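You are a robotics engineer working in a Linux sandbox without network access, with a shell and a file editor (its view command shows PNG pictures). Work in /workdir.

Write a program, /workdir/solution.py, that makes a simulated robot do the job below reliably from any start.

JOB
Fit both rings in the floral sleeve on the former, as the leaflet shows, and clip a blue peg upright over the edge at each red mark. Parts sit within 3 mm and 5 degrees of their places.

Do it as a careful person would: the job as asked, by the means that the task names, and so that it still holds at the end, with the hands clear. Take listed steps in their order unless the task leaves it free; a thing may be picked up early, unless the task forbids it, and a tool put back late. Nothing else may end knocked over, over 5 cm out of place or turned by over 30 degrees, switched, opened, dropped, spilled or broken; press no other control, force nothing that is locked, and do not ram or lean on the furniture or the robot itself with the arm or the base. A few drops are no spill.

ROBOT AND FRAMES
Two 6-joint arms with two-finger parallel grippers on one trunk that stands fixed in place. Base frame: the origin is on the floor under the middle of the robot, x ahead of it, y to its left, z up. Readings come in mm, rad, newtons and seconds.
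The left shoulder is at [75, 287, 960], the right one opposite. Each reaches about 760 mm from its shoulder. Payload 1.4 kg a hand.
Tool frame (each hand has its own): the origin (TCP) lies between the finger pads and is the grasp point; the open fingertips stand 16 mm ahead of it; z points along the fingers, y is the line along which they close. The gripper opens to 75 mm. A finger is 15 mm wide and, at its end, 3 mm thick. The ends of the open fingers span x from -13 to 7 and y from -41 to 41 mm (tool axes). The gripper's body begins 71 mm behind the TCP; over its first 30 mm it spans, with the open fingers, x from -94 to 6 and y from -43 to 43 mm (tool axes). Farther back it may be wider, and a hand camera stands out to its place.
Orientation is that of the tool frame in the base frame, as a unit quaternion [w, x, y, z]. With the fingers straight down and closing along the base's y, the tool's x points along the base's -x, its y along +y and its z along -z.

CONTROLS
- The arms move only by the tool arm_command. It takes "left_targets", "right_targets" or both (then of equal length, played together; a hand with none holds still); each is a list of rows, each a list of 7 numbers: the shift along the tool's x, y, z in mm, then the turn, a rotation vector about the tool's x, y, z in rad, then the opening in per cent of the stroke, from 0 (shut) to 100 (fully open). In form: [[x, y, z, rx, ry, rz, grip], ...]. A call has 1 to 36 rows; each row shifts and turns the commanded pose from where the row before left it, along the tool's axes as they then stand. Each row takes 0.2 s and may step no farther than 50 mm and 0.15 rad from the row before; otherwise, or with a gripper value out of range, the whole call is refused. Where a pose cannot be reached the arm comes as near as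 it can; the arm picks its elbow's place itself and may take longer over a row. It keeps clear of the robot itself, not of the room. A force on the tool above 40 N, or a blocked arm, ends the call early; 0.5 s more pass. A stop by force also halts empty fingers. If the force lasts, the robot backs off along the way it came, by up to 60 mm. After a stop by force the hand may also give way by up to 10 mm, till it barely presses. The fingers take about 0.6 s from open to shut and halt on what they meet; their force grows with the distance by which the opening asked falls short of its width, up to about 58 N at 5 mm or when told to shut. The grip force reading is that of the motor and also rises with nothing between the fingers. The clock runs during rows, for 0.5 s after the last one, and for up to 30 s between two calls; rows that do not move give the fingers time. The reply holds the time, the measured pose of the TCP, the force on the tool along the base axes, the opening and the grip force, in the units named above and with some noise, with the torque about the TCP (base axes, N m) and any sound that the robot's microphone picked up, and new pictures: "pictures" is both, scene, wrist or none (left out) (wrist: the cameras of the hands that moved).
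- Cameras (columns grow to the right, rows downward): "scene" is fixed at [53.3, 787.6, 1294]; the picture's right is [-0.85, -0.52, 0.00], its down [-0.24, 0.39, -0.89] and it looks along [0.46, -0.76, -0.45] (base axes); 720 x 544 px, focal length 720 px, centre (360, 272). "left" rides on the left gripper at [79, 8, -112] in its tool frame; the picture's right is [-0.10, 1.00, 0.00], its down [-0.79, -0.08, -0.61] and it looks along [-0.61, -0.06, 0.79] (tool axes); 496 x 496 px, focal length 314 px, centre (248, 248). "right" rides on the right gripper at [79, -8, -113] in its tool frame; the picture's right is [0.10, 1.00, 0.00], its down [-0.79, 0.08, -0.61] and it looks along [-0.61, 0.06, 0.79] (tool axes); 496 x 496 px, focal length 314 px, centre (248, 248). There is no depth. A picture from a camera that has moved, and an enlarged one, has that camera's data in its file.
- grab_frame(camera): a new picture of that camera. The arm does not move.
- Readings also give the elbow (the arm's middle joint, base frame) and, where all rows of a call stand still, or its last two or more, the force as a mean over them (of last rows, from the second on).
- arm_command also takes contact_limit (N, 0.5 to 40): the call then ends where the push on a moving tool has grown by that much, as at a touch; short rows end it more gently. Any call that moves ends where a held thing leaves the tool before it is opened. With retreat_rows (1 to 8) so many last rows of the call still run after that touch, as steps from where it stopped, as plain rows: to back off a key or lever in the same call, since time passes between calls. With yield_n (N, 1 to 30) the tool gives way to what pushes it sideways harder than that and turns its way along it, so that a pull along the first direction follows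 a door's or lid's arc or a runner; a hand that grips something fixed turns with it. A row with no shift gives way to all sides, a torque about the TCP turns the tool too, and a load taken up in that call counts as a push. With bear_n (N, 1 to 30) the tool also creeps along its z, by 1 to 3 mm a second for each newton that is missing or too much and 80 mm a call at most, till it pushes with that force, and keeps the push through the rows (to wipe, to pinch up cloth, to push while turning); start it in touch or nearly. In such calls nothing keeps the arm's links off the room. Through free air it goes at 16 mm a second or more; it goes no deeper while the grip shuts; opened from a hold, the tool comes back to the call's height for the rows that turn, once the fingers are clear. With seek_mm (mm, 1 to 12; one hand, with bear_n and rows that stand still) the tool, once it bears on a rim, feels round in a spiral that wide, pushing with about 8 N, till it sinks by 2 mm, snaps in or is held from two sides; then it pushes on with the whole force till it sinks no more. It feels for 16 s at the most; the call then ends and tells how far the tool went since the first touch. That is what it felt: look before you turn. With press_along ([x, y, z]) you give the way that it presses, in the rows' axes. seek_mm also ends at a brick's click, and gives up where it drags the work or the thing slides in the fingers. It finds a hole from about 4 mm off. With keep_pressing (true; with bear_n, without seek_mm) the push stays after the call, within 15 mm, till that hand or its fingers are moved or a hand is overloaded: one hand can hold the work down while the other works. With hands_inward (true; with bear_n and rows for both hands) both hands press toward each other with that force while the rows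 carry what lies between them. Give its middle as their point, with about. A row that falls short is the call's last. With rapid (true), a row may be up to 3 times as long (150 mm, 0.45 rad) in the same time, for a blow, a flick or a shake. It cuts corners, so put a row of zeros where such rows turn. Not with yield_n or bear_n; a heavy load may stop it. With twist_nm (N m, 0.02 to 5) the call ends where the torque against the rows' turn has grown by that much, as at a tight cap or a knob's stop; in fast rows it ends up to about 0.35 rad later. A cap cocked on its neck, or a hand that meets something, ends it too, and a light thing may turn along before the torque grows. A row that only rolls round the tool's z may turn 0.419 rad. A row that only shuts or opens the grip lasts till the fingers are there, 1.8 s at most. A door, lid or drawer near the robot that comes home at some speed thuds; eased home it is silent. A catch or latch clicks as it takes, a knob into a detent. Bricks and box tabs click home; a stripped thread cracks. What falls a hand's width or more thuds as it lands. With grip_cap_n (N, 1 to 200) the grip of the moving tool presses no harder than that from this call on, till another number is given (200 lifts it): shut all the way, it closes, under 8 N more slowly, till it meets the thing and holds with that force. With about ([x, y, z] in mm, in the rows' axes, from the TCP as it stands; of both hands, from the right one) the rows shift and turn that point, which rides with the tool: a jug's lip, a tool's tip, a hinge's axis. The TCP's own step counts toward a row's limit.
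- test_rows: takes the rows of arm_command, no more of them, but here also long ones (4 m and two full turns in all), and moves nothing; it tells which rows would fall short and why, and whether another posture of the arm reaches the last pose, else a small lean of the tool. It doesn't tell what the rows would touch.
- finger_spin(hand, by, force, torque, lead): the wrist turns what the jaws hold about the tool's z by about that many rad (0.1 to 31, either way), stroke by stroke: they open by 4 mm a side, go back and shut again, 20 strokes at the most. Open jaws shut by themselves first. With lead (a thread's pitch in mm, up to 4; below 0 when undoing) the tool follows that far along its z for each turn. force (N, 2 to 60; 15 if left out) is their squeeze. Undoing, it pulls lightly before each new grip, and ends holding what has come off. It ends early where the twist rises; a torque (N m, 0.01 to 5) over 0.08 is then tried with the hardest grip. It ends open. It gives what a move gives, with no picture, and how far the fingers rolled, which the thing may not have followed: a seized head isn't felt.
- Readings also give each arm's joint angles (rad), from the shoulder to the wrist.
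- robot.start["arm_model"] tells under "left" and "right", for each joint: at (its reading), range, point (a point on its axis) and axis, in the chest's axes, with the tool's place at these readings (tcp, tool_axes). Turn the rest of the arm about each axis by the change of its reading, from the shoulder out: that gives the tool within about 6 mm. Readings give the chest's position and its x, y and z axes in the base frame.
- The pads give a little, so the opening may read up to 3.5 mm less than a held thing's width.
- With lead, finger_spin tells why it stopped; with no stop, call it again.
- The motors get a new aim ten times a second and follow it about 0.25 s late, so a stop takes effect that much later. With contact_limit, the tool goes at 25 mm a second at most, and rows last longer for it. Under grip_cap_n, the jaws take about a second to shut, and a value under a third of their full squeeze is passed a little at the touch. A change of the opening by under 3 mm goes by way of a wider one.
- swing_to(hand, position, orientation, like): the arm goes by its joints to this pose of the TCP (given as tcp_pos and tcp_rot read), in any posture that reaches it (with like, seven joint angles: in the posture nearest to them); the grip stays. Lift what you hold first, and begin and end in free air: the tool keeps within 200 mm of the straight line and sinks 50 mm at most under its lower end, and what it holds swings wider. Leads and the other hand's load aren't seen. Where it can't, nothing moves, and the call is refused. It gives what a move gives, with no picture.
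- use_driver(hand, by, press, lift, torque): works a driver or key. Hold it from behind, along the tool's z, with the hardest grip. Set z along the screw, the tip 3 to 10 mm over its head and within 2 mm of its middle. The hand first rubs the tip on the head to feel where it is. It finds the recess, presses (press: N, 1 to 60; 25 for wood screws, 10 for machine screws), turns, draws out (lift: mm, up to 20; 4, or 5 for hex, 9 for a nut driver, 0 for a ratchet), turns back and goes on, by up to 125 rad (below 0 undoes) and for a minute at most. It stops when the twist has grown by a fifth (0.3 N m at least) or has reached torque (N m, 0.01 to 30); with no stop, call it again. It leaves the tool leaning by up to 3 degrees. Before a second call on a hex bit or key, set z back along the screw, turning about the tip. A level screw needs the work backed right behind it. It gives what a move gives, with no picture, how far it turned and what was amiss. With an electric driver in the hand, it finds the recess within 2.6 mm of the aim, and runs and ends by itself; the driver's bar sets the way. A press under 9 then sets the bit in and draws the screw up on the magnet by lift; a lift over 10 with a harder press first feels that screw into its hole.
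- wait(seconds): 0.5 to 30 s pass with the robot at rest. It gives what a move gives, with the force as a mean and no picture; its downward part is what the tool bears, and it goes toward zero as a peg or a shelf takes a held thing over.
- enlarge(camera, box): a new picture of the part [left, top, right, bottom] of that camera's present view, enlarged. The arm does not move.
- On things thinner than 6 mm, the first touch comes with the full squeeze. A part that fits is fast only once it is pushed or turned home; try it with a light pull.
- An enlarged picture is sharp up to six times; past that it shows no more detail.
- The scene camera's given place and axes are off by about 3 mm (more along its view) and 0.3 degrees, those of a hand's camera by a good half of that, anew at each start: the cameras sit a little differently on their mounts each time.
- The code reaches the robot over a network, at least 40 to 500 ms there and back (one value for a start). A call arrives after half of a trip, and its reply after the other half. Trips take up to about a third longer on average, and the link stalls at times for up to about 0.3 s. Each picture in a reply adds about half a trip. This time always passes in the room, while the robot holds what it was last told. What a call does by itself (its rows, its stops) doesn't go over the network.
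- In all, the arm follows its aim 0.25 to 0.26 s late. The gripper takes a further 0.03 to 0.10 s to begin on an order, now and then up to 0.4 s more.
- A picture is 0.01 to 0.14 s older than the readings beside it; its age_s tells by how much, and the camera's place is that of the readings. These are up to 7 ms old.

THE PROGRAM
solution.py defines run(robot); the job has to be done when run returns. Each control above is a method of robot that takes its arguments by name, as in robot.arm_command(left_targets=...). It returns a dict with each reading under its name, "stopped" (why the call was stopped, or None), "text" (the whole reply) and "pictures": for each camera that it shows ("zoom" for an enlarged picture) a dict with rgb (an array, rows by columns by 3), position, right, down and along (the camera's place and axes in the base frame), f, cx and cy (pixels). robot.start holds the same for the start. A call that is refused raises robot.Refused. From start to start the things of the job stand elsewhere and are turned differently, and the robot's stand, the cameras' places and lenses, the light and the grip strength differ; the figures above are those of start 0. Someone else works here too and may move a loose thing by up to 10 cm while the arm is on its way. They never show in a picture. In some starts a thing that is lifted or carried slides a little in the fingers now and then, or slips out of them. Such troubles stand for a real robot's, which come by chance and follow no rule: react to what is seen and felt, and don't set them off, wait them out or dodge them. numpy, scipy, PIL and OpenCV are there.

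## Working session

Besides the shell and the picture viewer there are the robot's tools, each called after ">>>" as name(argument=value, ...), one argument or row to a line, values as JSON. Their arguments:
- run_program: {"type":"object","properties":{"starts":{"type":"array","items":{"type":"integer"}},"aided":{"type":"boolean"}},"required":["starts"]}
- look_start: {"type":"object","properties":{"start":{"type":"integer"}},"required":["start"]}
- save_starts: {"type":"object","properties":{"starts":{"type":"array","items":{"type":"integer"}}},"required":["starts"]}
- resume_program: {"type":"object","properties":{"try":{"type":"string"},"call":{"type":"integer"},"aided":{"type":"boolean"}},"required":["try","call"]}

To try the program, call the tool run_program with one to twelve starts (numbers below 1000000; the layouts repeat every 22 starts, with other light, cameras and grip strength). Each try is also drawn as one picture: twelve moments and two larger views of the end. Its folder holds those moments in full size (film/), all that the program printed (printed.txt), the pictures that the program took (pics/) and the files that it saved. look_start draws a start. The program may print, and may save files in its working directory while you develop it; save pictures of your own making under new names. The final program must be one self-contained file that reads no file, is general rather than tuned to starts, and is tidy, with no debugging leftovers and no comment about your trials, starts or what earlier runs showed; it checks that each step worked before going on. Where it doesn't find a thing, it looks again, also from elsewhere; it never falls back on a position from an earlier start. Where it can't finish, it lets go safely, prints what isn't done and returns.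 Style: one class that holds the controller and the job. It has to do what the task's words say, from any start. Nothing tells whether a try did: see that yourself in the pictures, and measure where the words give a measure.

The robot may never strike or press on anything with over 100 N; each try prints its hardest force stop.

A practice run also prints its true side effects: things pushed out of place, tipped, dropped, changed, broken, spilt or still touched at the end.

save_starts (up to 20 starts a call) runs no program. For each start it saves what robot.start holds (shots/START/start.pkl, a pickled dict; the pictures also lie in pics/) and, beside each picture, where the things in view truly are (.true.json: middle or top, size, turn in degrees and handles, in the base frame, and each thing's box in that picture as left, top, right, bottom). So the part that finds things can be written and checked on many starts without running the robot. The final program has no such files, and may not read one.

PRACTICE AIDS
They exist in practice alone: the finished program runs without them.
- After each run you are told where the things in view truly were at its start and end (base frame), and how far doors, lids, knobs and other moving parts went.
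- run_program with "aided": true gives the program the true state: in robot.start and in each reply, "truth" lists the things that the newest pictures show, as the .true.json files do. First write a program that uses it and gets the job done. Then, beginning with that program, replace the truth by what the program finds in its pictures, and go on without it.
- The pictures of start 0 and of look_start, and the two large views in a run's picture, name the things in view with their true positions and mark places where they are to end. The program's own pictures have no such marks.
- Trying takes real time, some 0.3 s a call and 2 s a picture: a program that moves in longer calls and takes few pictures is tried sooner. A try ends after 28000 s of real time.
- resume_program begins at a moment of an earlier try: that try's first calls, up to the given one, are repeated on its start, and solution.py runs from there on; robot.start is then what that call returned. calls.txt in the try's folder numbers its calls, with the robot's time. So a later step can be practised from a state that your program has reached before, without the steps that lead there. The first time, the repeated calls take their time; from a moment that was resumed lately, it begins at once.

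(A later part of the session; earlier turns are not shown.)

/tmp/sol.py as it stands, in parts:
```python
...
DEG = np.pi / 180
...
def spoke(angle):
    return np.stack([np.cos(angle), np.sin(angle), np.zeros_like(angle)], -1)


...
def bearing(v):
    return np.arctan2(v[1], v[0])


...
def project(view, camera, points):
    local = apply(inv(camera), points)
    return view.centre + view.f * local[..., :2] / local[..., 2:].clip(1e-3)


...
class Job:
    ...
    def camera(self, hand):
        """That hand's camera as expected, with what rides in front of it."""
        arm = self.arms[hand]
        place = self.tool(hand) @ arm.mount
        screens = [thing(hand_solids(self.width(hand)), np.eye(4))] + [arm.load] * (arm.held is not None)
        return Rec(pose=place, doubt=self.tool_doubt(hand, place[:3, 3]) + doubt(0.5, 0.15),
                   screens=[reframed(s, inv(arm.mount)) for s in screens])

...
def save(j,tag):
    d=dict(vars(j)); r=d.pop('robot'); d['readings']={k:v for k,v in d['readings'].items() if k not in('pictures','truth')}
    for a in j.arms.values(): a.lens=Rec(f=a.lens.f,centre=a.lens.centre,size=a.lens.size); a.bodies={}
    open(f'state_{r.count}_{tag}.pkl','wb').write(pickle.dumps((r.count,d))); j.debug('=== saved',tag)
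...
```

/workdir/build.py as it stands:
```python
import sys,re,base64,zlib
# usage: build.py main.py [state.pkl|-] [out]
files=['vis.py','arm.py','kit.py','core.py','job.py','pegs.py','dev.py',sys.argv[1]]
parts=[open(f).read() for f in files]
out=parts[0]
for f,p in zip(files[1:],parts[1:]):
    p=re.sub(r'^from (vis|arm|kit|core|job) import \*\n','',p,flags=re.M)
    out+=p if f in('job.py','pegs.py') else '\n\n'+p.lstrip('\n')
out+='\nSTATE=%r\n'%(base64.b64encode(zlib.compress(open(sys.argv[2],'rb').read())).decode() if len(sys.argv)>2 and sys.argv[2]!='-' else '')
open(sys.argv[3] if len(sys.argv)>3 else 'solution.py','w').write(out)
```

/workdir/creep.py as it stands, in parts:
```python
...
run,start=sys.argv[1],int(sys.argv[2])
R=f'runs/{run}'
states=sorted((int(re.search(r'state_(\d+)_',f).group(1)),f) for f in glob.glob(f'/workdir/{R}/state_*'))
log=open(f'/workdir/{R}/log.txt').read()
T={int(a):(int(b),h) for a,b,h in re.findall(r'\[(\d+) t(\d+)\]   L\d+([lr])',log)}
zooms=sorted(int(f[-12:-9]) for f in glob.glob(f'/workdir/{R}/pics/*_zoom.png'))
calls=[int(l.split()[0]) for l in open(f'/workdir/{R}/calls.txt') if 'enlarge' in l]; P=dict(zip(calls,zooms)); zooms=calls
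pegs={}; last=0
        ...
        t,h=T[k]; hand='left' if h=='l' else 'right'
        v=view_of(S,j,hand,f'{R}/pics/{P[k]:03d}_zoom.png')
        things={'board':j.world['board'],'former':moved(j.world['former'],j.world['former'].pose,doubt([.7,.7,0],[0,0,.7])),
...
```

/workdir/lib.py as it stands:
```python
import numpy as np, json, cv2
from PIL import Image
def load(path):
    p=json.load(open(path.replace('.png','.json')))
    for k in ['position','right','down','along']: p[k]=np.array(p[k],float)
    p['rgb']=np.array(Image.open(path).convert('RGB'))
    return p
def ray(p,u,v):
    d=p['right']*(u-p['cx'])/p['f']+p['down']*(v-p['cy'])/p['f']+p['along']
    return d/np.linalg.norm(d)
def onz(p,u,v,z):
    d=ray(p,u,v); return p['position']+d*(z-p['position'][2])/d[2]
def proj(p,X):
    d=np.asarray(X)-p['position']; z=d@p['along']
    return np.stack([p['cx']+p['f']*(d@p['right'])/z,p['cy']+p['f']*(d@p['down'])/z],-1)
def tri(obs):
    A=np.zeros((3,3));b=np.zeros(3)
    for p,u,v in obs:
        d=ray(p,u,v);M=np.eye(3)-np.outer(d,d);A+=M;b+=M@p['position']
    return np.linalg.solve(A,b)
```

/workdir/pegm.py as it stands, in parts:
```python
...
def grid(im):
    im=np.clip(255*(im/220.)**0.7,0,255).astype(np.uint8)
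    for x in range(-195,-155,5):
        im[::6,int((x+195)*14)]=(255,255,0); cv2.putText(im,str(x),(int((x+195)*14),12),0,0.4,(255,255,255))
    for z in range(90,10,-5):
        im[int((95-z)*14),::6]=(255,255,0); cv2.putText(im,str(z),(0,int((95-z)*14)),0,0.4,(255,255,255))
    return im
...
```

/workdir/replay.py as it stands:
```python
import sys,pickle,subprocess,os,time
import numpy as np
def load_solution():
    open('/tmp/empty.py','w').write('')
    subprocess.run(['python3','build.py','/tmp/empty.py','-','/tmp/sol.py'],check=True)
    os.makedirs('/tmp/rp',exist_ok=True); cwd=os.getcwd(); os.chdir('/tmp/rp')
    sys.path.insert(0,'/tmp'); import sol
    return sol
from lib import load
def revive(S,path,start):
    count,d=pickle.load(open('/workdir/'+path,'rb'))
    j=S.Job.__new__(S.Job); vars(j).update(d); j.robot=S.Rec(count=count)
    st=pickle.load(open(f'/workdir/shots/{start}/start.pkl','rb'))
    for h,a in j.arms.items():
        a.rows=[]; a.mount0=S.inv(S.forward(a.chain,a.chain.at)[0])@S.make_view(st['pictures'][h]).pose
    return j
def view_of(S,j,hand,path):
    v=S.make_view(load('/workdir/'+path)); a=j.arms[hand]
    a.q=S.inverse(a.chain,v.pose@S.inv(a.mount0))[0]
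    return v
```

```bash
cd /workdir && cat > creep2.py <<'E'
from replay import *
S=load_solution(); from sol import *
import glob,re
run,start=sys.argv[1],int(sys.argv[2])
R=f'runs/{run}'
states=sorted((int(re.search(r'state_(\d+)_',f).group(1)),f) for f in glob.glob(f'/workdir/{R}/state_*'))
log=open(f'/workdir/{R}/log.txt').read()
T={int(a):(int(b),h) for a,b,h in re.findall(r'\[(\d+) t(\d+)\]   L\d+([lr])',log)}
W={}
for a,b in re.findall(r'\[(\d+) t\d+\] (peg \w+.*|turned)',log): W[int(a)]=b
zooms=sorted(int(f[-12:-9]) for f in glob.glob(f'/workdir/{R}/pics/*_zoom.png'))
calls=[int(l.split()[0]) for l in open(f'/workdir/{R}/calls.txt') if 'enlarge' in l]; P=dict(zip(calls,zooms))
last=0; prev=None
def patch(v,cam,az,z0,z1,fo):
    a=az+np.arange(-16,16,0.25)/75; z=np.arange(z0,z1,0.25)
    pts=(75*spoke(a))[None]+Z*z[:,None,None]+fo
    px=project(v,cam,pts).astype(np.float32)
    if px.min()<0 or px.max()>495: return None
    return cv2.remap(v.channels[...,0]+v.channels[...,1],px,None,cv2.INTER_CUBIC)
def shift(a,b):
    if a is None or b is None: return np.array([np.nan]*2)
    f=lambda x: x-cv2.GaussianBlur(x,(0,0),12)
    m=cv2.matchTemplate(f(b),f(a)[24:-24,24:-24],cv2.TM_CCOEFF_NORMED); y,x=np.unravel_index(m.argmax(),m.shape)
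    if m.max()<.75 or min(x,y)==0 or max(x,y)==48: return np.array([np.nan]*2)
    s=lambda l,c,r:0.5*(r-l)/(2*c-l-r)
    return np.array([x-24+s(*m[y,x-1:x+2]),y-24+s(*m[y-1:y+2,x])])*0.25
for n,f in states:
    if 'peg' not in f and 'turn' not in f: last=n; continue
    j=revive(S,f[9:],start); print('--',f.split('/')[-1]); ref=None
    for k in [k for k in calls if last<k<=n]:
        t,h=T[k]; hand='left' if h=='l' else 'right'
        v=view_of(S,j,hand,f'{R}/pics/{P[k]:03d}_zoom.png'); cam=j.camera(hand).pose
        az=bearing(cam[:3,3]); ps=[patch(v,cam,az+d*DEG,72,108,0) for d in (-35,0,35)]
        ref=ref or ps
        print(k,t,h,*[shift(a,b).round(2) for a,b in zip(ref,ps)],W.get(k,'')[:60])
    last=n
E
OMP_NUM_THREADS=1 python3 creep2.py 018_start0 0 | grep -v "turn"
```

```text
-- state_163_clip_peg.pkl
147 216 l [ 0. -0.] [-0. -0.] [0. 0.] 
152 222 l [-0.03  0.06] [0.07 0.09] [0.12 0.04] peg error [-2.68 -0.7  -0.71] [-0.35  0.26 -0.41]
155 225 l [0.12 0.16] [0.02 0.16] [0.1  0.12] peg error [ 0.31 -0.24  1.98] [-0.41 -0.07  0.03]
157 229 l [0.   0.02] [0.06 0.05] [ 0.05 -0.02] peg seat [ 0.45  1.15 -0.78] [-0.27 -0.15 -0.05]
159 231 l [-0.01  0.03] [0.06 0.05] [ 0.08 -0.04] peg seat [ 0.91 -0.2  -0.08] [-0.54 -0.02  0.18]
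163 235 l [0.17 0.56] [0.2  0.55] [0.26 0.48] peg placed 4 [-0.01 -0.33  0.77] [-0.48 -0.59 -0.46] 0.93
-- state_196_clip_peg.pkl
184 278 r [nan nan] [nan nan] [nan nan] 
187 282 r [nan nan] [nan nan] [nan nan] peg error [-1.69  0.56 -0.25] [-0.22  0.38 -0.8 ]
190 285 r [nan nan] [nan nan] [nan nan] peg error [ 0.06  1.11 -2.57] [ 0.02  0.35 -0.67]
192 289 r [nan nan] [nan nan] [nan nan] peg seat [0.16 0.17 0.48] [-0.31  0.38 -0.7 ]
196 292 r [nan nan] [nan nan] [nan nan] peg placed 5 [ 0.06  0.4  -0.73] [-0.2  -0.12 -2.71] 0.86
-- state_227_clip_peg.pkl
207 320 l [ 0. -0.] [0. 0.] [-0.  0.] 
213 327 l [ 0.19 -0.19] [ 0.13 -0.2 ] [ 0.18 -0.2 ] peg error [-2.26 -0.24 -3.13] [0.13 0.3  0.09]
218 332 l [ 0.33 -0.1 ] [ 0.2  -0.13] [ 0.27 -0.18] peg error [ 0.26  1.3  -0.4 ] [0.09 0.19 0.63]
220 336 l [ 0.32 -0.05] [ 0.2  -0.11] [ 0.29 -0.17] peg seat [ 0.36  3.63 -1.16] [0.24 0.11 0.7 ]
223 339 l [0.43 0.01] [ 0.26 -0.08] [ 0.34 -0.18] peg seat [0.43 0.42 0.98] [-0.59 -0.01  0.42]
227 343 l [0.39 0.05] [0.3  0.01] [0.25 0.02] peg placed 6 [0.06 0.39 0.18] [-0.68 -0.54 -0.44] 0.81
-- state_282_clip_peg.pkl
249 384 l [-0.  0.] [-0. -0.] [0. 0.] 
255 390 l [0.1  0.01] [ 0.04 -0.04] [ 0.04 -0.02] peg error [-0.51 -1.41 -1.67] [-0.15  0.25 -0.4 ]
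257 394 l [-0.07  0.08] [-0.02  0.04] [0.01 0.06] peg seat [-1.22 -4.6   2.7 ] [-1.12  0.24 -1.12]
260 398 l [-0.07 -0.1 ] [-0.06 -0.11] [-0.07 -0.11] peg seat [ 0.18 -2.3   4.05] [-0.71  0.14 -0.86]
266 404 l [0.27 0.25] [0.23 0.19] [0.18 0.25] peg placed 7 [-0.17 -2.83  2.38] [-0.93 -0.1  -1.63] 0.9
273 413 l [0.21 0.19] [ 0.08 -0.  ] [0.11 0.04] peg seat [ 0.66 -1.35  2.03] [-0.32 -1.56 -2.28]
276 416 l [0.25 0.2 ] [0.17 0.05] [0.17 0.02] peg seat [ 1.6   2.06 -3.01] [ 0.59 -0.17 -0.73]
282 422 l [0.72 0.65] [0.57 0.55] [0.53 0.66] peg placed 7 [ 0.16  0.35 -1.19] [ 0.    1.05 -0.26] 0.87
-- state_316_clip_peg.pkl
303 469 r [nan nan] [nan nan] [nan nan] 
307 474 r [nan nan] [nan nan] [nan nan] peg error [ 0.04 -0.21  0.81] [-0.31  0.42 -0.4 ]
309 478 r [nan nan] [nan nan] [nan nan] peg seat [ 1.89  1.52 -1.38] [-0.12  0.18 -0.85]
312 481 r [nan nan] [nan nan] [nan nan] peg seat [0.49 0.39 0.44] [-0.94  0.14 -0.67]
316 485 r [nan nan] [nan nan] [nan nan] peg placed 8 [-0.18  1.4   0.89] [-1.17 -0.16 -2.73] 0.8
-- state_344_clip_peg.pkl
326 510 l [-0.  0.] [-0.  0.] [ 0. -0.] 
329 514 l [ 0.   -0.03] [ 0.03 -0.04] [-0.03 -0.07] peg error [-1.18  0.71 -3.25] [ 0.45  0.1  -0.24]
334 520 l [ 0.03 -0.08] [ 0.08 -0.09] [-0.02 -0.1 ] peg error [-0.25 -0.43 -0.06] [-0.06  0.14  0.07]
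336 524 l [0.13 0.03] [0.15 0.05] [ 0.11 -0.04] peg seat [-0.08 -0.52 -2.05] [-0.01  0.    0.16]
339 527 l [0.12 0.01] [0.17 0.05] [ 0.16 -0.08] peg seat [ 0.04 -1.44  0.51] [-0.37  0.05  0.13]
344 532 l [0.76 0.57] [0.67 0.51] [0.63 0.38] peg placed 0 [0.26 0.22 0.91] [-0.03  0.56 -0.4 ] 0.81
-- state_389_clip_peg.pkl
375 588 l [-0. -0.] [-0.01 -0.01] [0. 0.] 
378 591 l [nan nan] [-0.05 -0.1 ] [-0.01 -0.02] peg error [-0.74  1.27  1.11] [ 0.43  0.01 -0.5 ]
380 595 l [nan nan] [ 0.32 -0.63] [ 0.29 -0.03] peg seat [ 0.06  0.96 -4.71] [ 0.73 -0.18 -0.95]
383 599 l [nan nan] [ 0.35 -0.37] [0.47 0.22] peg seat [ 0.6   0.12 -1.26] [ 0.4   0.2  -0.69]
389 605 l [nan nan] [0.84 0.5 ] [0.74 1.17] peg placed 1 [ 1.31 -0.07 -0.7 ] [ 0.68  1.54 -1.26] 0.95
-- state_472_clip_peg.pkl
413 656 r [nan nan] [nan nan] [nan nan] 
418 661 r [nan nan] [nan nan] [nan nan] peg error [-1.28  1.64 -2.28] [ 0.3   0.05 -0.61]
423 667 r [nan nan] [nan nan] [nan nan] peg error [ 0.84  0.99 -5.79] [ 0.15 -0.31 -0.13]
428 672 r [nan nan] [nan nan] [nan nan] peg error [-1.44 -0.81  2.39] [-0.86  0.31 -0.47]
432 676 r [nan nan] [nan nan] [nan nan] peg error [-0.18 -0.38  0.31] [-0.72  0.27 -0.42]
434 681 r [nan nan] [nan nan] [nan nan] peg seat [ 1.56  1.21 -3.08] [-0.76  0.05 -0.9 ]
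437 684 r [nan nan] [nan nan] [nan nan] peg seat [ 0.46 -0.75  0.99] [-1.91  0.2  -0.89]
441 688 r [nan nan] [nan nan] [nan nan] peg placed 2 [ 0.38 -0.76  2.02] [-2.64  0.4  -2.32] 0.79
448 698 r [nan nan] [nan nan] [nan nan] peg seat [ 0.71 -1.44  1.59] [-2.45  0.03 -4.03]
451 701 r [nan nan] [nan nan] [nan nan] peg seat [ 1.55  1.19 -3.06] [-0.17  0.38 -1.6 ]
457 707 r [nan nan] [nan nan] [nan nan] peg placed 2 [ 1.58  1.1  -3.89] [-0.57  1.08 -2.48] 0.73
465 718 r [nan nan] [nan nan] [nan nan] peg seat [ 3.04  0.2  -4.18] [-0.63 -1.52 -2.62]
468 721 r [nan nan] [nan nan] [nan nan] peg seat [ 1.05  0.72 -0.34] [-0.97  0.03 -1.25]
472 725 r [nan nan] [nan nan] [nan nan] peg placed 2 [0.52 0.92 2.16] [-0.17  0.71 -2.38] 0.78
-- state_544_clip_peg.pkl
492 766 l [-0. -0.] [ 0. -0.] [-0.  0.] 
498 773 l [0.48 0.19] [nan nan] [0.35 0.81] peg error [ 0.16  2.1  -2.3 ] [ 0.55  0.43 -0.42]
502 777 l [0.55 0.07] [nan nan] [0.3  0.71] peg error [ 0.33  0.17 -0.7 ] [-0.01  0.21 -0.4 ]
504 782 l [0.29 0.21] [nan nan] [0.25 0.53] peg seat [-0.64 -0.75  2.91] [-0.09  0.27 -0.09]
507 785 l [0.46 0.21] [nan nan] [0.33 0.52] peg seat [-0.26 -1.69  5.98] [-0.64 -0.11 -0.04]
513 791 l [0.48 0.43] [nan nan] [0.43 0.5 ] peg placed 3 [ 0.3  -1.96  4.08] [-0.19  0.1  -1.7 ] 0.81
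520 800 l [0.47 0.4 ] [nan nan] [0.46 0.51] peg seat [ 0.55 -2.05  3.59] [-0.6  -0.21 -1.65]
523 804 l [0.69 0.66] [nan nan] [0.59 0.78] peg seat [-0.78 -0.59  0.78] [-0.59 -0.15 -0.26]
527 808 l [0.78 0.85] [nan nan] [0.49 0.89] peg placed 3 [ 0.51 -0.73  2.55] [-0.07  0.54 -1.34] 0.77
535 819 l [0.5  0.71] [nan nan] [0.45 0.48] peg seat [-0.01 -0.75  2.62] [-0.67  0.67 -1.58]
538 822 l [1.   0.82] [nan nan] [0.72 0.42] peg seat [-0.48 -1.02  3.45] [-1.17 -0.35 -0.66]
544 828 l [0.67 3.23] [nan nan] [-0.01  2.13] peg placed 3 [ 0.49 -1.08  3.13] [-1.18  0.5  -0.83] 0.74
```

```bash
cd /workdir && cut -c1-190 /tmp/c4.txt | sed -n '8,45p'; OMP_NUM_THREADS=1 python3 creep2.py 018_start4 4 | grep "seat\|placed"; cd runs/018_start4; python3 - <<'E'
from PIL import Image
import glob
ims=[]
for n,box in ((83,(60,110,200,320)),(96,(0,110,140,320)),(98,(0,110,140,320)),(103,(0,110,140,320)),(112,(70,20,210,230)),(119,(70,20,210,230)),(121,(70,20,210,230)),(116,(330,280,470,490))):
    ims.append(Image.open(glob.glob(f'L{n:03d}_*')[0]).crop(box).resize((400,600),Image.LANCZOS))
m=Image.new('RGB',(1600,1200))
for k,i in enumerate(ims): m.paste(i,(k%4*400,k//4*600))
m.save('/tmp/m.png')
E
```

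```text
162 t246 l sl [ 0.18 -0.07 -1.7 ] [0.9 0.6] 0.83 ring z0.3 [-0.2 -0. ] 0.65
165 t250 l sl [-0.62 -0.32  0.59] [0.9 0.4] 0.76 ring z0.2 [-0.2 -0.1] 0.62
171 t257 l sl [ 0.28 -0.07 -1.29] [0.7 0.6] 0.83 ring z0.4 [-0.4 -0. ] 0.77
179 t269 l sl [ 0.14 -0.39 -1.19] [0.7 0.6] 0.79 ring z0.4 [-0.1 -0. ] 0.66
182 t272 l sl [-0.66 -0.18 -0.84] [ 0.9 -0.1] 0.82 ring z0.3 [-0.1  0. ] 0.67
188 t279 l sl [-0.86 -0.34  0.01] [0.8 0.1] 0.81 ring z0.4 [-0.4 -0.1] 0.80
199 t304 r sl [ 1.18 -0.03 -0.01] [-0.3  0.1] 0.89 ring z1.0 [-0.1  0. ] 0.91 |4: z3.8 r-0.2 out4
211 t335 l sl [ 0.01 -1.01 -0.52] [0.8 0.6] 0.92 ring z0.3 [-0.2 -0.1] 0.85 |4: z3.3 r-1.0 out5
217 t342 l sl [-0.   -0.85 -0.69] [0.8 0.6] 0.90 ring z0.2 [-0.2 -0.1] 0.79 |4: z3.2 r-1.1 out5
222 t348 l sl [-0.06 -1.08 -0.43] [0.7 0.6] 0.91 ring z0.3 [-0.2 -0.1] 0.85 |4: z3.1 r-1.1 out5
226 t353 l sl [-0.02 -0.86 -0.55] [0.8 0.6] 0.94 ring z0.3 [-0.2 -0.1] 0.84 |4: z3.1 r-1.1 out5
228 t357 l sl [ 0.26 -0.77  0.01] [0.6 0.4] 0.88 ring z0.4 [-0.2 -0. ] 0.69
231 t361 l sl [-0.03 -1.1  -0.53] [0.8 0.7] 0.87 ring z0.3 [-0.2 -0.1] 0.67 |4: z3.0 r-1.0 out5
236 t366 l sl [ 0.3  -0.5  -1.02] [0.3 1. ] 0.90 ring z0.2 [-0.1 -0.2] 0.86 |4: z3.0 r-1.1 out5 |5: z-0.1 r-2.0 out4
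247 t390 l sl [-0.3  -1.6  -0.24] [0.7 0.9] 0.88 ring z0.3 [-0.2 -0.1] 0.79 |4: z2.4 r-1.2 out5 |5: z-0.7 r-1.8 out6
252 t396 l sl [-0.38 -1.62 -0.17] [0.7 0.9] 0.89 ring z0.4 [-0.2 -0. ] 0.78 |4: z2.4 r-1.1 out5 |5: z-0.6 r-1.7 out6
257 t402 l sl [-0.31 -1.79  0.11] [0.8 1.2] 0.86 ring z0.3 [-0.1 -0.1] 0.79 |4: z2.4 r-1.3 out5 |5: z-0.6 r-1.7 out6
262 t408 l sl [-0.23 -1.47 -0.35] [0.7 0.9] 0.92 ring z0.4 [-0.1 -0.1] 0.81 |4: z2.4 r-1.4 out5 |5: z-0.5 r-1.6 out6
267 t414 l sl [-0.31 -1.87  0.12] [0.8 1.3] 0.88 ring z0.3 [-0.2 -0.1] 0.78 |4: z2.3 r-1.4 out5 |5: z-0.4 r-1.5 out6
269 t418 l sl [-0.22 -1.4  -0.26] [0.7 0.8] 0.92 ring z0.3 [-0.2 -0.1] 0.72 |4: z2.2 r-1.4 out5 |5: z-0.3 r-1.4 out6
272 t422 l sl [-0.31 -1.75  0.08] [0.8 1.3] 0.87 ring z0.3 [-0.2 -0.1] 0.73 |4: z2.2 r-1.5 out5 |5: z-0.2 r-1.3 out6
276 t426 l sl [-0.65 -2.05  0.97] [0.9 1.6] 0.80 ring z1.7 [-3.  -0.6] 0.71 |5: z0.9 r-1.4 out9
281 t434 l sl [-0.57 -1.87  0.89] [0.8 1.5] 0.83 ring z1.8 [-3.2 -0.7] 0.65 |5: z0.8 r-0.9 out9
284 t438 l sl [-0.35 -2.01  0.97] [0.6 1.6] 0.81 ring z1.7 [-3.4 -0.6] 0.66 |5: z0.9 r-0.7 out9
290 t444 l sl [-0.99 -1.9   0.72] [0.9 1.9] 0.82 ring z1.3 [-2.9 -0.2] 0.75 |5: z1.5 r-0.7 out9 |6: z-0.2 r-1.0 out4
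302 t465 l sl [ 0.14 -2.    2.76] [0.7 1.2] 0.90 ring z1.5 [-2.3 -0. ] 0.74 |5: z1.4 r-1.5 out3 |6: z-0.4 r-1.3 out4
313 t492 l sl [-0.13 -1.68  2.61] [0.7 1.1] 0.93 ring z1.2 [-2.3 -0.1] 0.84 |5: z1.0 r-1.6 out3 |6: z-1.1 r-1.5 out4
319 t499 l sl [-0.16 -1.74  2.66] [0.7 1.2] 0.89 ring z1.0 [-2.3 -0.1] 0.82 |5: z0.7 r-1.6 out3 |6: z-1.3 r-1.6 out4
321 t504 l sl [-0.18 -1.7   2.44] [0.7 1.2] 0.90 ring z1.1 [-2.3 -0. ] 0.66 |5: z0.7 r-1.5 out3 |6: z-1.1 r-1.7 out3
324 t507 l sl [-0.08 -1.76  2.52] [0.7 1.2] 0.87 ring z1.1 [-2.2 -0.1] 0.61 |4: z1.7 r-0.9 out2 |5: z0.8 r-1.6 out3 |6: z-1.2 r-1.8 out3
329 t513 l sl [-0.4  -1.23  3.07] [0.5 1. ] 0.88 ring z1.1 [-2.2 -0.1] 0.85 |5: z1.8 r-0.9 out3 |6: z-1.4 r-1.7 out4 |7: z-1.0 r-1.2 out5
340 t537 r sl [-2.58  1.86  3.37] [1.3 0.4] 0.86 ring z1.4 [-2.1  0.2] 0.87 |5: z3.3 r-1.0 out3 |7: z-0.6 r-0.5 out6
352 t567 l sl [0.05 0.07 3.23] [0.2 0.3] 0.93 ring z1.0 [-1.9  0. ] 0.89 |6: z-0.4 r-0.3 out3 |7: z-0.6 r-0.6 out5
358 t575 l sl [0.05 0.   3.21] [0.2 0.4] 0.90 ring z1.1 [-1.9  0. ] 0.87 |6: z-0.3 r-0.3 out3 |7: z-0.4 r-0.5 out5
363 t581 l sl [-0.21  0.08  3.1 ] [0.3 0.3] 0.90 ring z1.0 [-1.7  0. ] 0.86 |6: z-0.4 r-0.3 out3 |7: z-0.2 r-0.5 out5
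365 t585 l sl [0.2  0.11 3.17] [0.2 0.3] 0.88 ring z1.1 [-1.8 -0. ] 0.68 |6: z-0.4 r-0.2 out3 |7: z-0.2 r-0.4 out5
368 t589 l sl [-0.37 -0.22  2.11] [0.1 0.8] 0.82 ring z1.2 [-1.7  0.1] 0.67 |6: z-0.3 r-0.3 out3 |7: z-0.4 r-0.4 out5
374 t595 l sl [ 0.24 -0.33  3.2 ] [0.1 0.9] 0.93 ring z1.2 [-1.8 -0.1] 0.88 |6: z-0.1 r-0.2 out3 |7: z-0.1 r-0.7 out5
147 228 l [0.17 0.16] [0.25 0.03] [ 0.18 -0.07] peg seat [-0.84  1.08  1.63] [ 0.17 -0.08  0.54]
150 231 l [0.23 0.28] [0.08 0.29] [0.2 0. ] peg seat [-1.85  1.69 -5.  ] [ 0.45 -0.39  0.56]
156 237 l [0.34 0.79] [0.25 0.51] [0.26 0.23] peg placed 4 [-0.42 -1.87  0.19] [-4.89 -0.8   0.22] 0.43
162 246 l [0.34 0.68] [0.2  0.45] [0.31 0.28] peg seat [-2.48 -0.87 -1.12] [-1.73  1.5   1.53]
165 250 l [0.25 0.43] [0.23 0.24] [0.24 0.08] peg seat [-0.78 -0.07 -1.29] [-2.16  1.53 -1.07]
171 257 l [0.45 0.62] [0.28 0.51] [0.33 0.34] peg placed 4 [-0.27  0.85 -3.72] [-2.92 -0.56 -1.04] 0.38
179 269 l [0.47 0.65] [0.33 0.3 ] [ 0.49 -0.24] peg seat [-1.48  1.99 -3.95] [-0.24  2.39  1.59]
182 272 l [-0.    0.14] [ 0.06 -0.17] [ 0.15 -0.62] peg seat [-2.91 -0.58  0.97] [-1.04  0.04  0.42]
188 279 l [0.53 1.06] [0.21 0.68] [0.48 0.11] peg placed 4 [-0.79 -1.34  1.48] [-3.91 -0.88 -0.71] 0.4
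228 357 l [0.59 0.3 ] [0.42 0.19] [0.49 0.09] peg seat [-1.41  2.58 -3.91] [1.18 0.01 1.12]
231 361 l [0.45 0.32] [0.32 0.12] [ 0.37 -0.03] peg seat [ 1.23  1.87 -2.24] [0.   0.53 0.55]
236 366 l [0.53 0.52] [0.38 0.44] [0.41 0.32] peg placed 5 [-0.83 -0.35 -0.25] [-0.48 -0.52 -2.13] 0.91
269 418 l [0.17 0.19] [0.13 0.07] [ 0.14 -0.02] peg seat [-0.02  2.1   0.81] [0.34 0.1  0.47]
272 422 l [0.24 0.15] [ 0.13 -0.03] [ 0.2  -0.14] peg seat [0.63 0.71 0.21] [-0.18 -0.15 -0.01]
276 426 l [-1.9  2. ] [-1.6   2.23] [-1.49  1.59] peg placed 6 [-0.51 -0.36  3.22] [-0.93 -1.96 -1.74] 0.86
281 434 l [-2.05  1.59] [-1.64  1.75] [-1.5  1.2] peg seat [-0.1   0.23  3.3 ] [-0.85 -1.73 -2.14]
284 438 l [-1.6   1.59] [-1.32  1.84] [-1.18  1.41] peg seat [ 0.23  1.25 -1.32] [-0.5  -0.18 -0.61]
290 444 l [-1.48  1.94] [-1.21  2.53] [-1.31  2.25] peg placed 6 [0.14 1.   0.04] [-0.9  -0.91 -0.88] 0.91
321 504 l [0.2  0.15] [0.12 0.07] [ 0.07 -0.03] peg seat [-0.82  0.35  4.86] [-0.97  0.67  0.51]
324 507 l [0.11 0.02] [0.07 0.01] [ 0.   -0.08] peg seat [-0.29  1.34 -2.65] [-0.85  0.26  0.2 ]
329 513 l [0.37 0.5 ] [0.31 0.85] [0.16 1.19] peg placed 7 [ 0.12  0.27 -0.81] [-1.53  0.13  1.88] 0.86
365 585 l [0.35 0.17] [0.19 0.1 ] [ 0.28 -0.02] peg seat [ 0.53 -1.33  1.82] [-0.42  0.23 -0.66]
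368 589 l [0.63 0.35] [0.43 0.02] [ 0.49 -0.3 ] peg seat [-0.63  1.02 -3.89] [ 0.06  0.37 -0.67]
374 595 l [0.78 1.13] [0.47 0.73] [0.48 0.23] peg placed 8 [-2.06 -0.31  0.88] [ 0.01 -3.51  0.32] 0.94
379 603 l [0.8  0.95] [0.39 0.35] [ 0.59 -0.33] peg seat [-1.21 -0.52 -0.36] [ 1.35 -2.99  0.86]
382 607 l [1.15 0.79] [0.7  0.07] [ 0.93 -0.6 ] peg seat [ 0.51  1.89 -3.89] [-0.46  1.54 -0.87]
388 613 l [0.87 1.23] [0.47 0.8 ] [0.64 0.22] peg placed 8 [-0.47 -1.44  0.54] [-1.28  0.56 -0.37] 0.95
420 663 l [0.23 0.08] [ 0.18 -0.01] [ 0.23 -0.17] peg seat [-1.37  0.35  7.21] [-0.44 -0.46  0.2 ]
423 667 l [0.36 0.23] [0.2  0.09] [ 0.25 -0.11] peg seat [-0.8   0.04  1.83] [-0.44 -0.31  0.17]
429 673 l [0.83 0.71] [0.63 0.58] [0.64 0.32] peg placed 0 [-0.41 -1.35  0.07] [-0.59 -0.14 -0.48] 0.84
456 728 l [-0.06 -0.1 ] [-0.03 -0.14] [-0.28 -0.07] peg seat [-1.01  0.24 -1.92] [-0.09 -0.01  0.18]
459 732 l [ 0.06 -0.34] [ 0.08 -0.41] [ 0.09 -0.44] peg seat [-0.25  0.18 -0.78] [-0.44  0.49  0.02]
463 736 l [0.41 0.17] [ 0.34 -0.01] [ 0.42 -0.29] peg placed 1 [-0.01  0.21 -1.16] [-0.76  0.69  1.82] 0.79
509 825 l [0.16 0.19] [-0.01  0.09] [ 0.17 -0.2 ] peg seat [ 0.2  -0.53 -2.43] [-0.44  0.31 -0.18]
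511 827 l [0.29 0.34] [0.13 0.21] [0.29 0.04] peg seat [-0.1   0.38 -1.2 ] [-0.46 -0.04 -0.37]
517 833 l [0.4  1.19] [0.13 0.95] [0.33 0.52] peg placed 2 [-0.45  1.1  -0.96] [-0.5   0.53 -0.67] 0.82
544 881 l [0.11 0.22] [-0.05  0.14] [ 0.14 -0.08] peg seat [-0.45  2.71  0.51] [-0.59 -0.79  0.39]
547 884 l [0.19 0.39] [-0.    0.28] [0.23 0.05] peg seat [ 0.43  1.33 -2.77] [-0.07  1.07 -0.62]
553 891 l [0.39 0.59] [0.14 0.58] [0.49 0.33] peg placed 3 [ 0.32 -0.17  2.22] [-1.07  0.44  0.14] 0.91
560 902 l [0.45 0.63] [0.2  0.62] [0.54 0.37] peg seat [-0.33 -0.14  1.89] [-0.26  1.61 -1.15]
563 905 l [0.42 0.71] [0.16 0.69] [0.5  0.44] peg seat [-0.91  1.43 -2.41] [-1.12  0.34 -0.11]
569 912 l [0.54 0.94] [0.28 1.08] [0.65 0.73] peg placed 3 [ 0.33 -0.44  0.79] [-1.61  1.05 -0.55] 0.93
```

View /tmp/m.png

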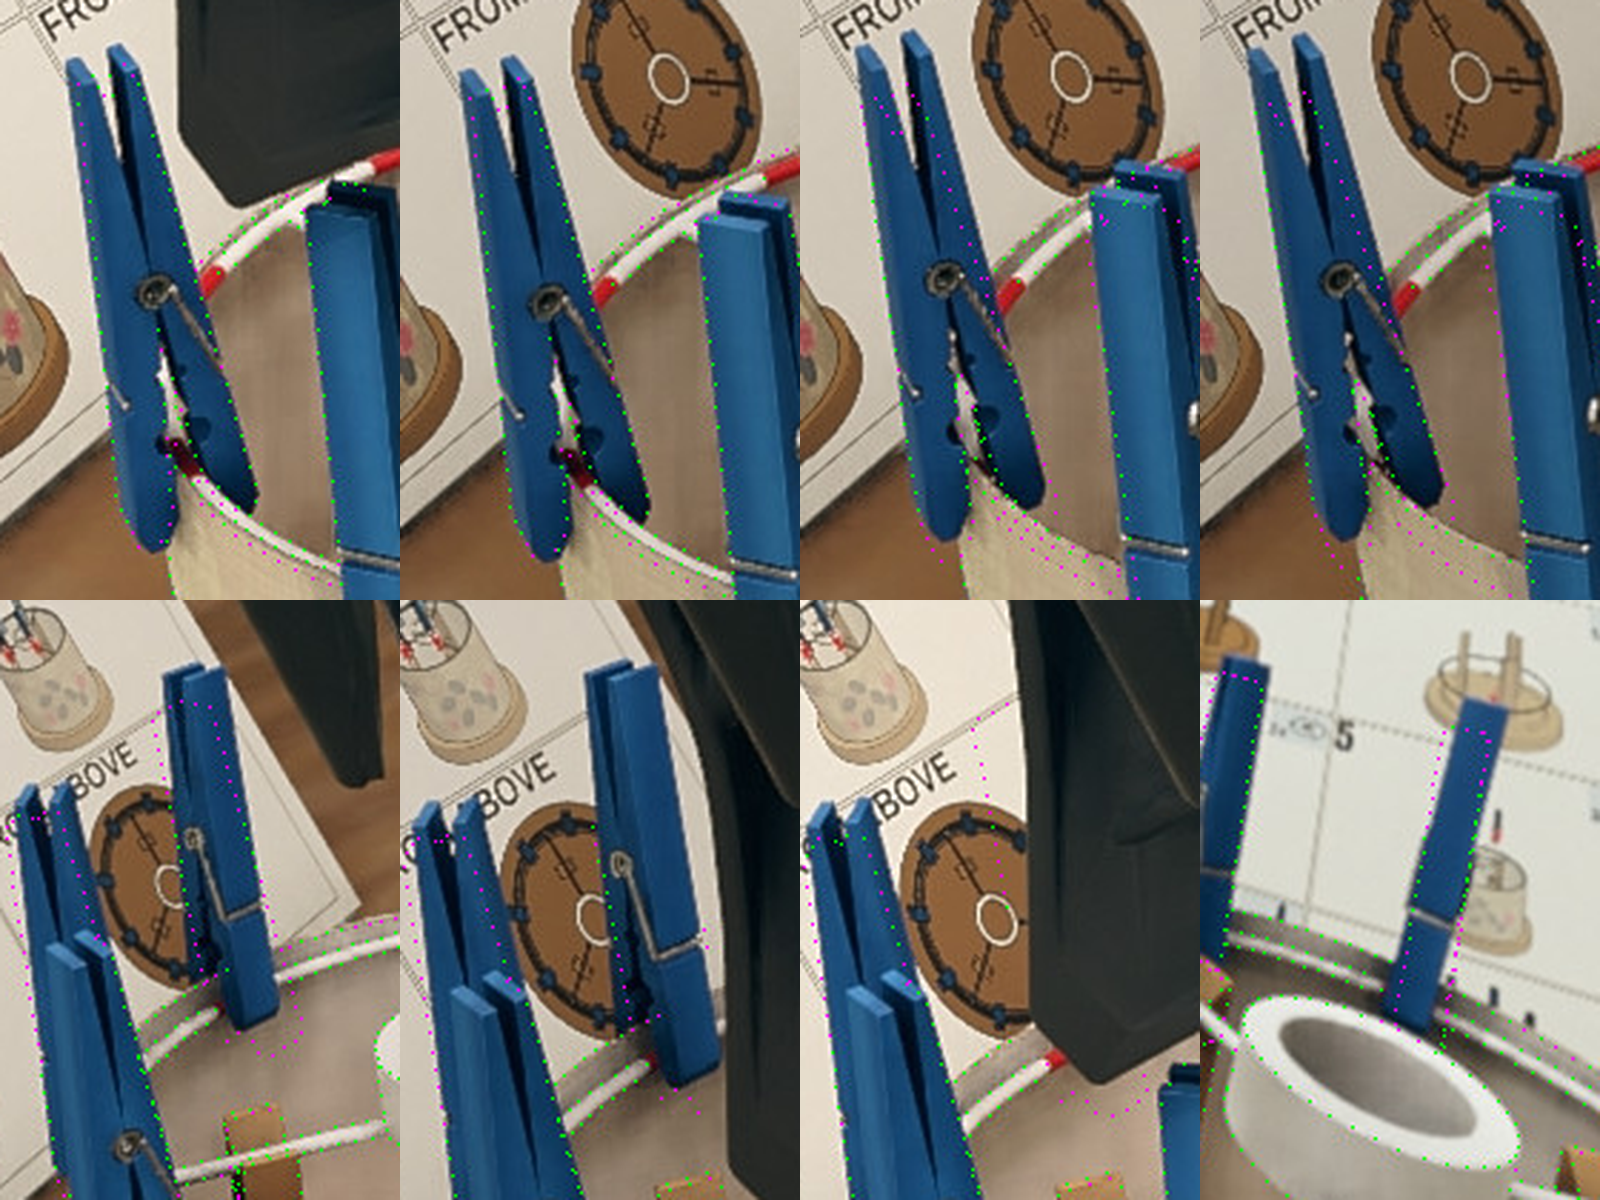

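```bash
cd /workdir && cat > /tmp/a.py <<'E'
import numpy as np
np.set_printoptions(precision=1,suppress=True,linewidth=200)
d=np.loadtxt('/workdir/runs/018_start4/sends.txt')
r=d[d[:,1]==1]
for a,b in zip(r[:-1],r[1:]):
    if 394<=b[0]<=424 or 208<=b[0]<=231:
        print(int(b[0]),int(b[2]),'daim',(b[4:10]-a[4:10])*1e3,'dq',(b[10:16]-a[10:16])*1e3,'lag',(b[4:10]-b[10:16])*1e3)
E
python3 /tmp/a.py | sed 's/  */ /g'
```

```text
208 3 daim [ 0. -50.9 -49.3 93.3 0. 0. ] dq [ -2.1 -42.1 -50.2 104.8 -0.3 3.1] lag [ -2.9 -18.2 -0.5 -9.2 3.8 -2.5]
209 26 daim [ 596.5 368.8 -878.6 -270.5 -579. -1104.2] dq [ 588.6 331.7 -860.5 -291.3 -584.2 -1113.6] lag [ 5. 18.9 -18.6 11.6 9. 6.9]
212 1 daim [-12.4 31.9 -48.4 32.9 8.4 2.1] dq [ -6.3 33.2 -43. 27.7 6.7 3.1] lag [ -1.1 17.5 -24.1 16.8 10.8 6. ]
213 1 daim [ 0. -35.3 0. 0. -22.3 -13.6] dq [ -0.8 -2.7 -33.5 21. -7.1 -6.8] lag [ -0.3 -15.1 9.4 -4.2 -4.4 -0.9]
214 1 daim [ 0. 44. 0. 20. 0. 15.7] dq [ 0.6 17.9 3.1 16.2 0.4 13.9] lag [-0.9 11. 6.2 -0.3 -4.8 1. ]
215 1 daim [ 0. -32. 0. -12.2 0. -12.3] dq [ -0.3 -5.2 25.1 -20.8 -2. -9.7] lag [ -0.6 -15.8 -18.9 8.3 -2.8 -1.7]
218 2 daim [ 0. -14. 0. -18. 0. -5.1] dq [ 0.9 -21.9 -1.8 -14.3 -2.4 -4.1] lag [ -1.6 -8. -17. 4.6 -0.4 -2.6]
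219 1 daim [ 0. 31.5 0. 7.3 0. -5.8] dq [ 1.1 1.3 -0.1 3.2 -0.3 -1.9] lag [ -2.6 22.3 -16.9 8.6 -0.1 -6.5]
220 1 daim [ 0. 2.4 0. 1.1 10.4 0. ] dq [ 0.9 8.8 -5.2 5.5 11.3 -0.1] lag [ -3.6 15.9 -11.7 4.2 -1. -6.4]
223 1 daim [ 0. 0. 0. 0. -12.3 0. ] dq [-1.7 -0. -0.1 -0.4 -7.1 -0.7] lag [ -1.9 15.9 -11.6 4.6 -6.2 -5.6]
224 1 daim [ 0. 0. 0. 2.8 -4.1 0. ] dq [-0.6 -0.2 3.5 -3.4 -4.3 -0.4] lag [ -1.3 16.1 -15.1 10.8 -6. -5.3]
227 5 daim [ 0. -32.7 113.3 -94.6 0. 0. ] dq [ -0.5 -3.1 90.7 -71.1 -0.7 -0.2] lag [ -0.8 -13.4 7.5 -12.7 -5.3 -5. ]
229 1 daim [22.7 0. 0. -2.5 32.6 15.5] dq [ 11.5 -2. 14. -16. 17.2 7.2] lag [ 10.3 -11.5 -6.5 0.8 10. 3.3]
230 1 daim [ 0. -4.9 0. -13.2 7.9 -9.2] dq [ 4.1 -0.8 -0.1 -10.8 10.6 -7. ] lag [ 6.2 -15.6 -6.4 -1.5 7.3 1. ]
394 3 daim [ 0. -34.8 -67.9 91. 0. 0. ] dq [ -2.2 -29.5 -71.4 88. -0.1 -3.2] lag [ -2.1 -22.2 6.1 -2.8 -5.4 -2.4]
395 22 daim [ 249.6 77. -472.5 -569. -928.8 -2088.9] dq [ 243.6 80.7 -480.4 -558.9 -926.8 -2087.6] lag [ 3.9 -25.9 14. -12.9 -7.4 -3.7]
398 2 daim [-16.4 -9.9 69.9 -55.7 -26.5 -17.9] dq [ -9.6 -11.8 56.3 -50.8 -26.5 -19. ] lag [ -3. -23.9 27.6 -17.8 -7.3 -2.7]
399 1 daim [ 0. 0. -9.9 7.2 -0.4 0. ] dq [ 0.3 -0.7 -1.2 3.2 0.5 2. ] lag [ -3.3 -23.2 18.9 -13.9 -8.2 -4.7]
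400 1 daim [ 0. 45.4 0. 0. 0. 0. ] dq [-0. 18.9 1. -3.1 -2.1 -3.8] lag [ -3.3 3.3 17.9 -10.8 -6.2 -0.9]
401 1 daim [ 0. -35.5 0. 13.7 0. 6.8] dq [-0.8 -0.4 -3.8 15.4 -0.7 1.9] lag [ -2.5 -31.8 21.7 -12.5 -5.5 3.9]
404 1 daim [ 0. 0.7 0. -3.9 15.6 4.6] dq [ -1.1 -10.3 9.7 -13.6 7.7 6.7] lag [ -1.3 -20.8 12. -2.8 2.4 1.9]
405 1 daim [ 0. -4.8 0. -8.3 -16.7 0. ] dq [ -0.2 -8.1 12.9 -11.2 -5.6 0.4] lag [ -1.1 -17.5 -0.9 0.1 -8.7 1.5]
406 1 daim [ 0. -4.7 0. -8.6 -0.9 0. ] dq [ 0.1 -1.8 -15.2 -0.1 -1.4 -0.2] lag [ -1.2 -20.3 14.3 -8.4 -8.1 1.7]
409 1 daim [ 0. 40.5 0. 16.9 -3.4 -10.9] dq [-1.2 18.5 -4.9 12.3 -7.5 -4.7] lag [ 0. 1.7 19.2 -3.9 -4. -4.4]
410 1 daim [ 0. -31.1 0. 3.6 0. -3. ] dq [ 0.1 -0.5 -12.5 22.7 -0.7 -4. ] lag [ -0.1 -28.9 31.7 -23. -3.3 -3.3]
411 1 daim [ 0. 4. 0. 7.5 0. -4.1] dq [ 0.8 -2.4 12.2 -10.1 0.2 -1.5] lag [ -0.8 -22.5 19.6 -5.4 -3.5 -5.9]
414 1 daim [ 0. -5.6 0. -10.6 0. 0. ] dq [ 2.6 -2.3 -0.1 -0.2 0.8 -1.8] lag [ -3.4 -25.8 19.6 -15.7 -4.3 -4.1]
415 1 daim [ 0. -1.8 0. -1.7 14.4 13.2] dq [-2.2 -1.9 1.5 -8.3 8.7 8.4] lag [ -1.3 -25.6 18.1 -9.1 1.4 0.7]
416 1 daim [ 0. -1.3 0. -3.1 -14.5 0. ] dq [ 0.5 0.2 -1.2 1.7 -7. 0. ] lag [ -1.8 -27.2 19.3 -13.9 -6.1 0.7]
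419 4 daim [ 0. -5.1 77.7 -76.2 0. 0. ] dq [ -0.8 -15.8 79.9 -77.1 0.4 1.6] lag [ -0.9 -16.5 17. -13. -6.5 -0.9]
421 1 daim [ 0. 0. 21.1 -24.2 -4.2 -7. ] dq [ 1.5 -0.7 23.7 -24.2 -0.5 -2.9] lag [ -2.4 -15.8 14.4 -13. -10.3 -5. ]
422 1 daim [ 0. 0. 3.3 -3.3 0.5 0. ] dq [0. 0. 0. 0. 0. 0.] lag [ -2.4 -15.8 17.7 -16.2 -9.8 -5. ]
424 1 daim [ 0. 0. 2.1 -2.6 -1.9 -1.3] dq [ -3.1 -0.5 7.8 -12.2 -6.8 -0.2] lag [ 0.8 -15.3 12. -6.6 -4.9 -6.1]
```

```bash
cd /workdir && ls -lt --time-style=+%H:%M *.py | awk '{print $6,$7}' | tr '\n' ';'; echo; ls runs; head -c 1500 exp4.py; echo ------; head -c 1200 couple.py; echo -----; head -c 1200 fm2.py
```

```text
23:04 creep2.py;22:55 creep.py;22:51 mm.py;22:02 solution.py;22:01 dry1.py;22:01 m2.py;22:01 job.py;22:01 pegs.py;21:57 t4.py;21:57 core.py;21:55 dry.py;21:55 dev.py;21:55 kit.py;21:55 vis.py;21:52 t2.py;21:52 t3.py;21:51 t1.py;21:51 replay.py;21:49 build.py;21:47 stalk.py;21:37 reach3.py;21:32 m5.py;21:23 m4.py;21:18 couple.py;21:07 m3.py;21:06 fr.py;21:06 plot.py;20:46 turnreach.py;20:44 fm2.py;20:43 fm.py;20:24 m1.py;20:12 reach2.py;20:03 exp4.py;19:57 pegm.py;19:53 leaf.py;19:51 montf.py;19:49 exp3.py;19:41 exp2.py;19:36 fing4.py;19:36 fing3.py;19:35 fing2.py;19:35 fing.py;19:35 em.py;19:33 sv.py;19:28 exp1.py;19:28 j.py;19:26 reach.py;19:26 arm.py;19:21 geo.py;19:16 dbg.py;19:06 base.py;19:03 kin.py;19:02 lib.py;18:57 mont.py;18:55 summ.py;
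002_start18
002_start2
004_start19
005_start13
005_start14
005_start18
006_start0
007_start19
008_start3
009_start3
010_start2
011_start4
012_start10
013_start4
014_start4
015_start4
016_start4
017_start4
018_start0
018_start4
def run(robot):
    j=Job(robot)
    t={x['name']:x for x in robot.start['truth']}
    j.board=pose(np.array(t['spoked ring']['centre'])*[1,1,0]+[5,240,752]); j.furnish()
    j.world['sleeve']=thing(sleeve_solids(),pose([0,190,0]),doubt([1,1,0],0))
    P=lambda p,hd,ti,ro=0: pose(p,tool_axes(hd*DEG,ti*DEG,ro*DEG))
    for h,y in(('left',330),('right',-300)): j.swing(h,inverse(j.arms[h].chain,pose([330,y,1020],tool_axes(0,15*DEG)))[0])
    for h in HANDS:
        v=j.snap(h); j.calibrate_camera(h,v); j.look(h,v)
    j.go('left',P([-160,150,260],-40,25)); j.look('left')
    h='right'; a=j.arms[h]
    j.go(h,P([-100,-120,230],40,25)); j.look(h)
    def yaw(turned):
        f=j.world['former']; j.world['former']=moved(f,nudge(f.pose,np.r_[0,0,0,0,0,turned/2*DEG]),doubt([0.7,0.7,0],[0,0,abs(turned)/3+1]))
        j.look('left'); f=j.world['former']; print('former',f.pose[:3,3],yaw_of(f.pose)/DEG)
    def state(tag):
        p=j.tool(h); r=robot.wait(seconds=0.5); print(tag,p[:3,3],'hd %.1f'%(np.arctan2(p[1,2],p[0,2])/DEG),r[h+'_contact_force'],r[h+'_ft_torque'],r[h+'_grip_width'])
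    def post(az,z): return P(42*spoke(az*DEG)+Z*z,az-180,30)
    j.set_grip(h,40); j.go(h,post(240,170)); j.look(h); j.settle(h,post(240,160),spread(1,2),tries=3)
    j.go(h,post(240,118),pace=10); j.settle(h,post(240,118),spread(1,2),tries=3); state('free')
    j.set_grip(h,0,rest=5); state('held')
    for az in range(235,205,-5):
        j.go(h,post(az,118),pace=5); state(az); 
    yaw(-30)
    for z i------
from kit import *
import pickle,sys
np.set_printoptions(precision=1,suppress=True,linewidth=200)
st=pickle.load(open('shots/4/start.pkl','rb'))
ch={h:calibrate_chain(make_chain(st,h)) for h in ('left','right')}
print(ch['right'].limits, ch['right'].lengths, ch['right'].wrist, ch['right'].points[:2])
def dense(c,s,n=15):
    g=[np.linspace(-x/2,x/2,int(x/n)+2) for x in s]
    return np.array(list(product(*g)))+c
ribs=[((6.5,4,16),(6.5,8,-10)),((6.5,8,-10),(12,22,-58)),((-10,4,16),(-31,8,-10)),((-31,8,-10),(-66,22,-58))]
F=np.concatenate([np.linspace(a,b,7) for a,b in ribs]); F=np.r_[F,F*[1,-1,1]]
Bd=np.r_[dense((-44,0,-86),(100,86,30),25),dense((79,0,-112),(22,38,22),25),dense((40,0,-120),(80,20,16),25),
  [(-44,0,z)+38*spoke(k*np.pi/6) for k in range(12) for z in (-110,-135,-160,-185,-210)]]
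def boxgap(P,c,s): return np.linalg.norm((np.abs(P-c)-np.array(s)/2).clip(0),axis=1).min()
def clear(T,first):
    P=apply(T,np.r_[Bd,F[F[:,2]<-9]]); r=np.hypot(P[:,0],P[:,1]); z=P[:,2]
    a=np.maximum(r-76,z-133).min(); b=np.max([r-90,z-192,112-z],0).min(); c=z.min()
    d=min(boxgap(P,[-5,-240,7],[160,78,14]),boxgap(P,[-177,-260,20],[20,316,40]))
    y0=-136-31*first+5
    e=boxgap(P,[-177,(-----
exec(open('fm.py').read().split("r=fit(v,cam")[0])
from scipy.optimize import least_squares
def circle(r,z):
    a=np.arange(0,360,2.)*DEG
    return Rec(kind='contour',tint=ANY,bounds=r*spoke(a)+Z*z,edges=np.c_[r*spoke(a)+Z*z,spoke(a+np.pi/2),0*spoke(a)])
views=[]
j8=state('runs/013_start4/state_8_survey.pkl')
for f,c in (('046_zoom',cam),('042_zoom',cam),('034_zoom',cam),('009_left',j8.camera('left'))):
    v=make_view(load(D+f+'.png')); views.append((v,c))
p.update(ledge=22,step=32,neck=124,notch=128,top=136,r2=65.5)
board=j.world['board']
names=['ledge','r','step','r2','neck','pr','pt','pw','notch','hw','top']
for it in range(4):
    rows=[];rhs=[];W=[]
    for k,(v,c) in enumerate(views):
        scr=[thing([drum(0,p['ledge']+3.5,73,drawn=False) ],np.eye(4))] if False else []
        F=thing(fs(p),np.eye(4),doubt([1,1,0],[0,0,1]))
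        cc=Rec(pose=c.pose,doubt=doubt(3,0.5),screens=c.screens)
        r=fit(v,cc,[board,F],[j.world['sleeve']])
        e=r.edges; where,wt=edge_candidates(v,e,3.0)
        sc=wt*np.exp(-0.5*(where/1.5)**2); b=sc.argmax(1); d=where[np.arange(len(b)),b]; w=sc.max(1)
        R=np.einsum('ni,nij->nj',e.normal,pixel_rates(v,r.camera.pose,e,r.things))
```

```bash
cd /workdir && cat > /tmp/a.py <<'E'
import numpy as np, matplotlib; matplotlib.use('Agg'); import matplotlib.pyplot as plt
fig,ax=plt.subplots(3,4,figsize=(16,11))
for run,mk in (('018_start4','o'),('018_start0','^')):
  d=np.loadtxt(f'/workdir/runs/{run}/sends.txt')
  for h,c in ((0,'b'),(1,'r')):
    r=d[d[:,1]==h]; a,b=r[:-1],r[1:]
    da=(b[:,4:10]-a[:,4:10])*1e3; dq=(b[:,10:16]-a[:,10:16])*1e3; l0=(a[:,4:10]-a[:,10:16])*1e3; l1=(b[:,4:10]-b[:,10:16])*1e3
    small=(np.abs(da).max(1)<130)&(np.abs(da).max(1)>0)
    for k,j in enumerate((1,2,3)):
        m=small&(np.abs(da[:,j])>0.05)
        ax[k,0].scatter((l0+da)[m,j],l1[m,j],c=c,marker=mk,s=10); ax[k,0].set_title(f'j{j+1}: lag if stuck vs lag after (commanded)')
        m=small&(np.abs(da[:,j])<=0.05)
        ax[k,1].scatter(l0[m,j],l1[m,j],c=c,marker=mk,s=10); ax[k,1].set_title('not commanded: lag before vs after')
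        ax[k,2].scatter(np.abs(da[m]).max(1),dq[m,j],c=c,marker=mk,s=10); ax[k,2].set_title('not commanded: dq vs largest daim')
        m=~small&(np.abs(da).max(1)>0)
        ax[k,3].scatter(da[m,j],l1[m,j],c=c,marker=mk,s=10); ax[k,3].set_title('big moves')
for a in ax.flat: a.grid()
plt.tight_layout(); plt.savefig('/tmp/m.png',dpi=90)
E
python3 /tmp/a.py
```

```text
Traceback (most recent call last):
  File "/tmp/a.py", line 1, in <module>
    import numpy as np, matplotlib; matplotlib.use('Agg'); import matplotlib.pyplot as plt
    ^^^^^^^^^^^^^^^^^^^^^^^^^^^^^^
ModuleNotFoundError: No module named 'matplotlib'
```

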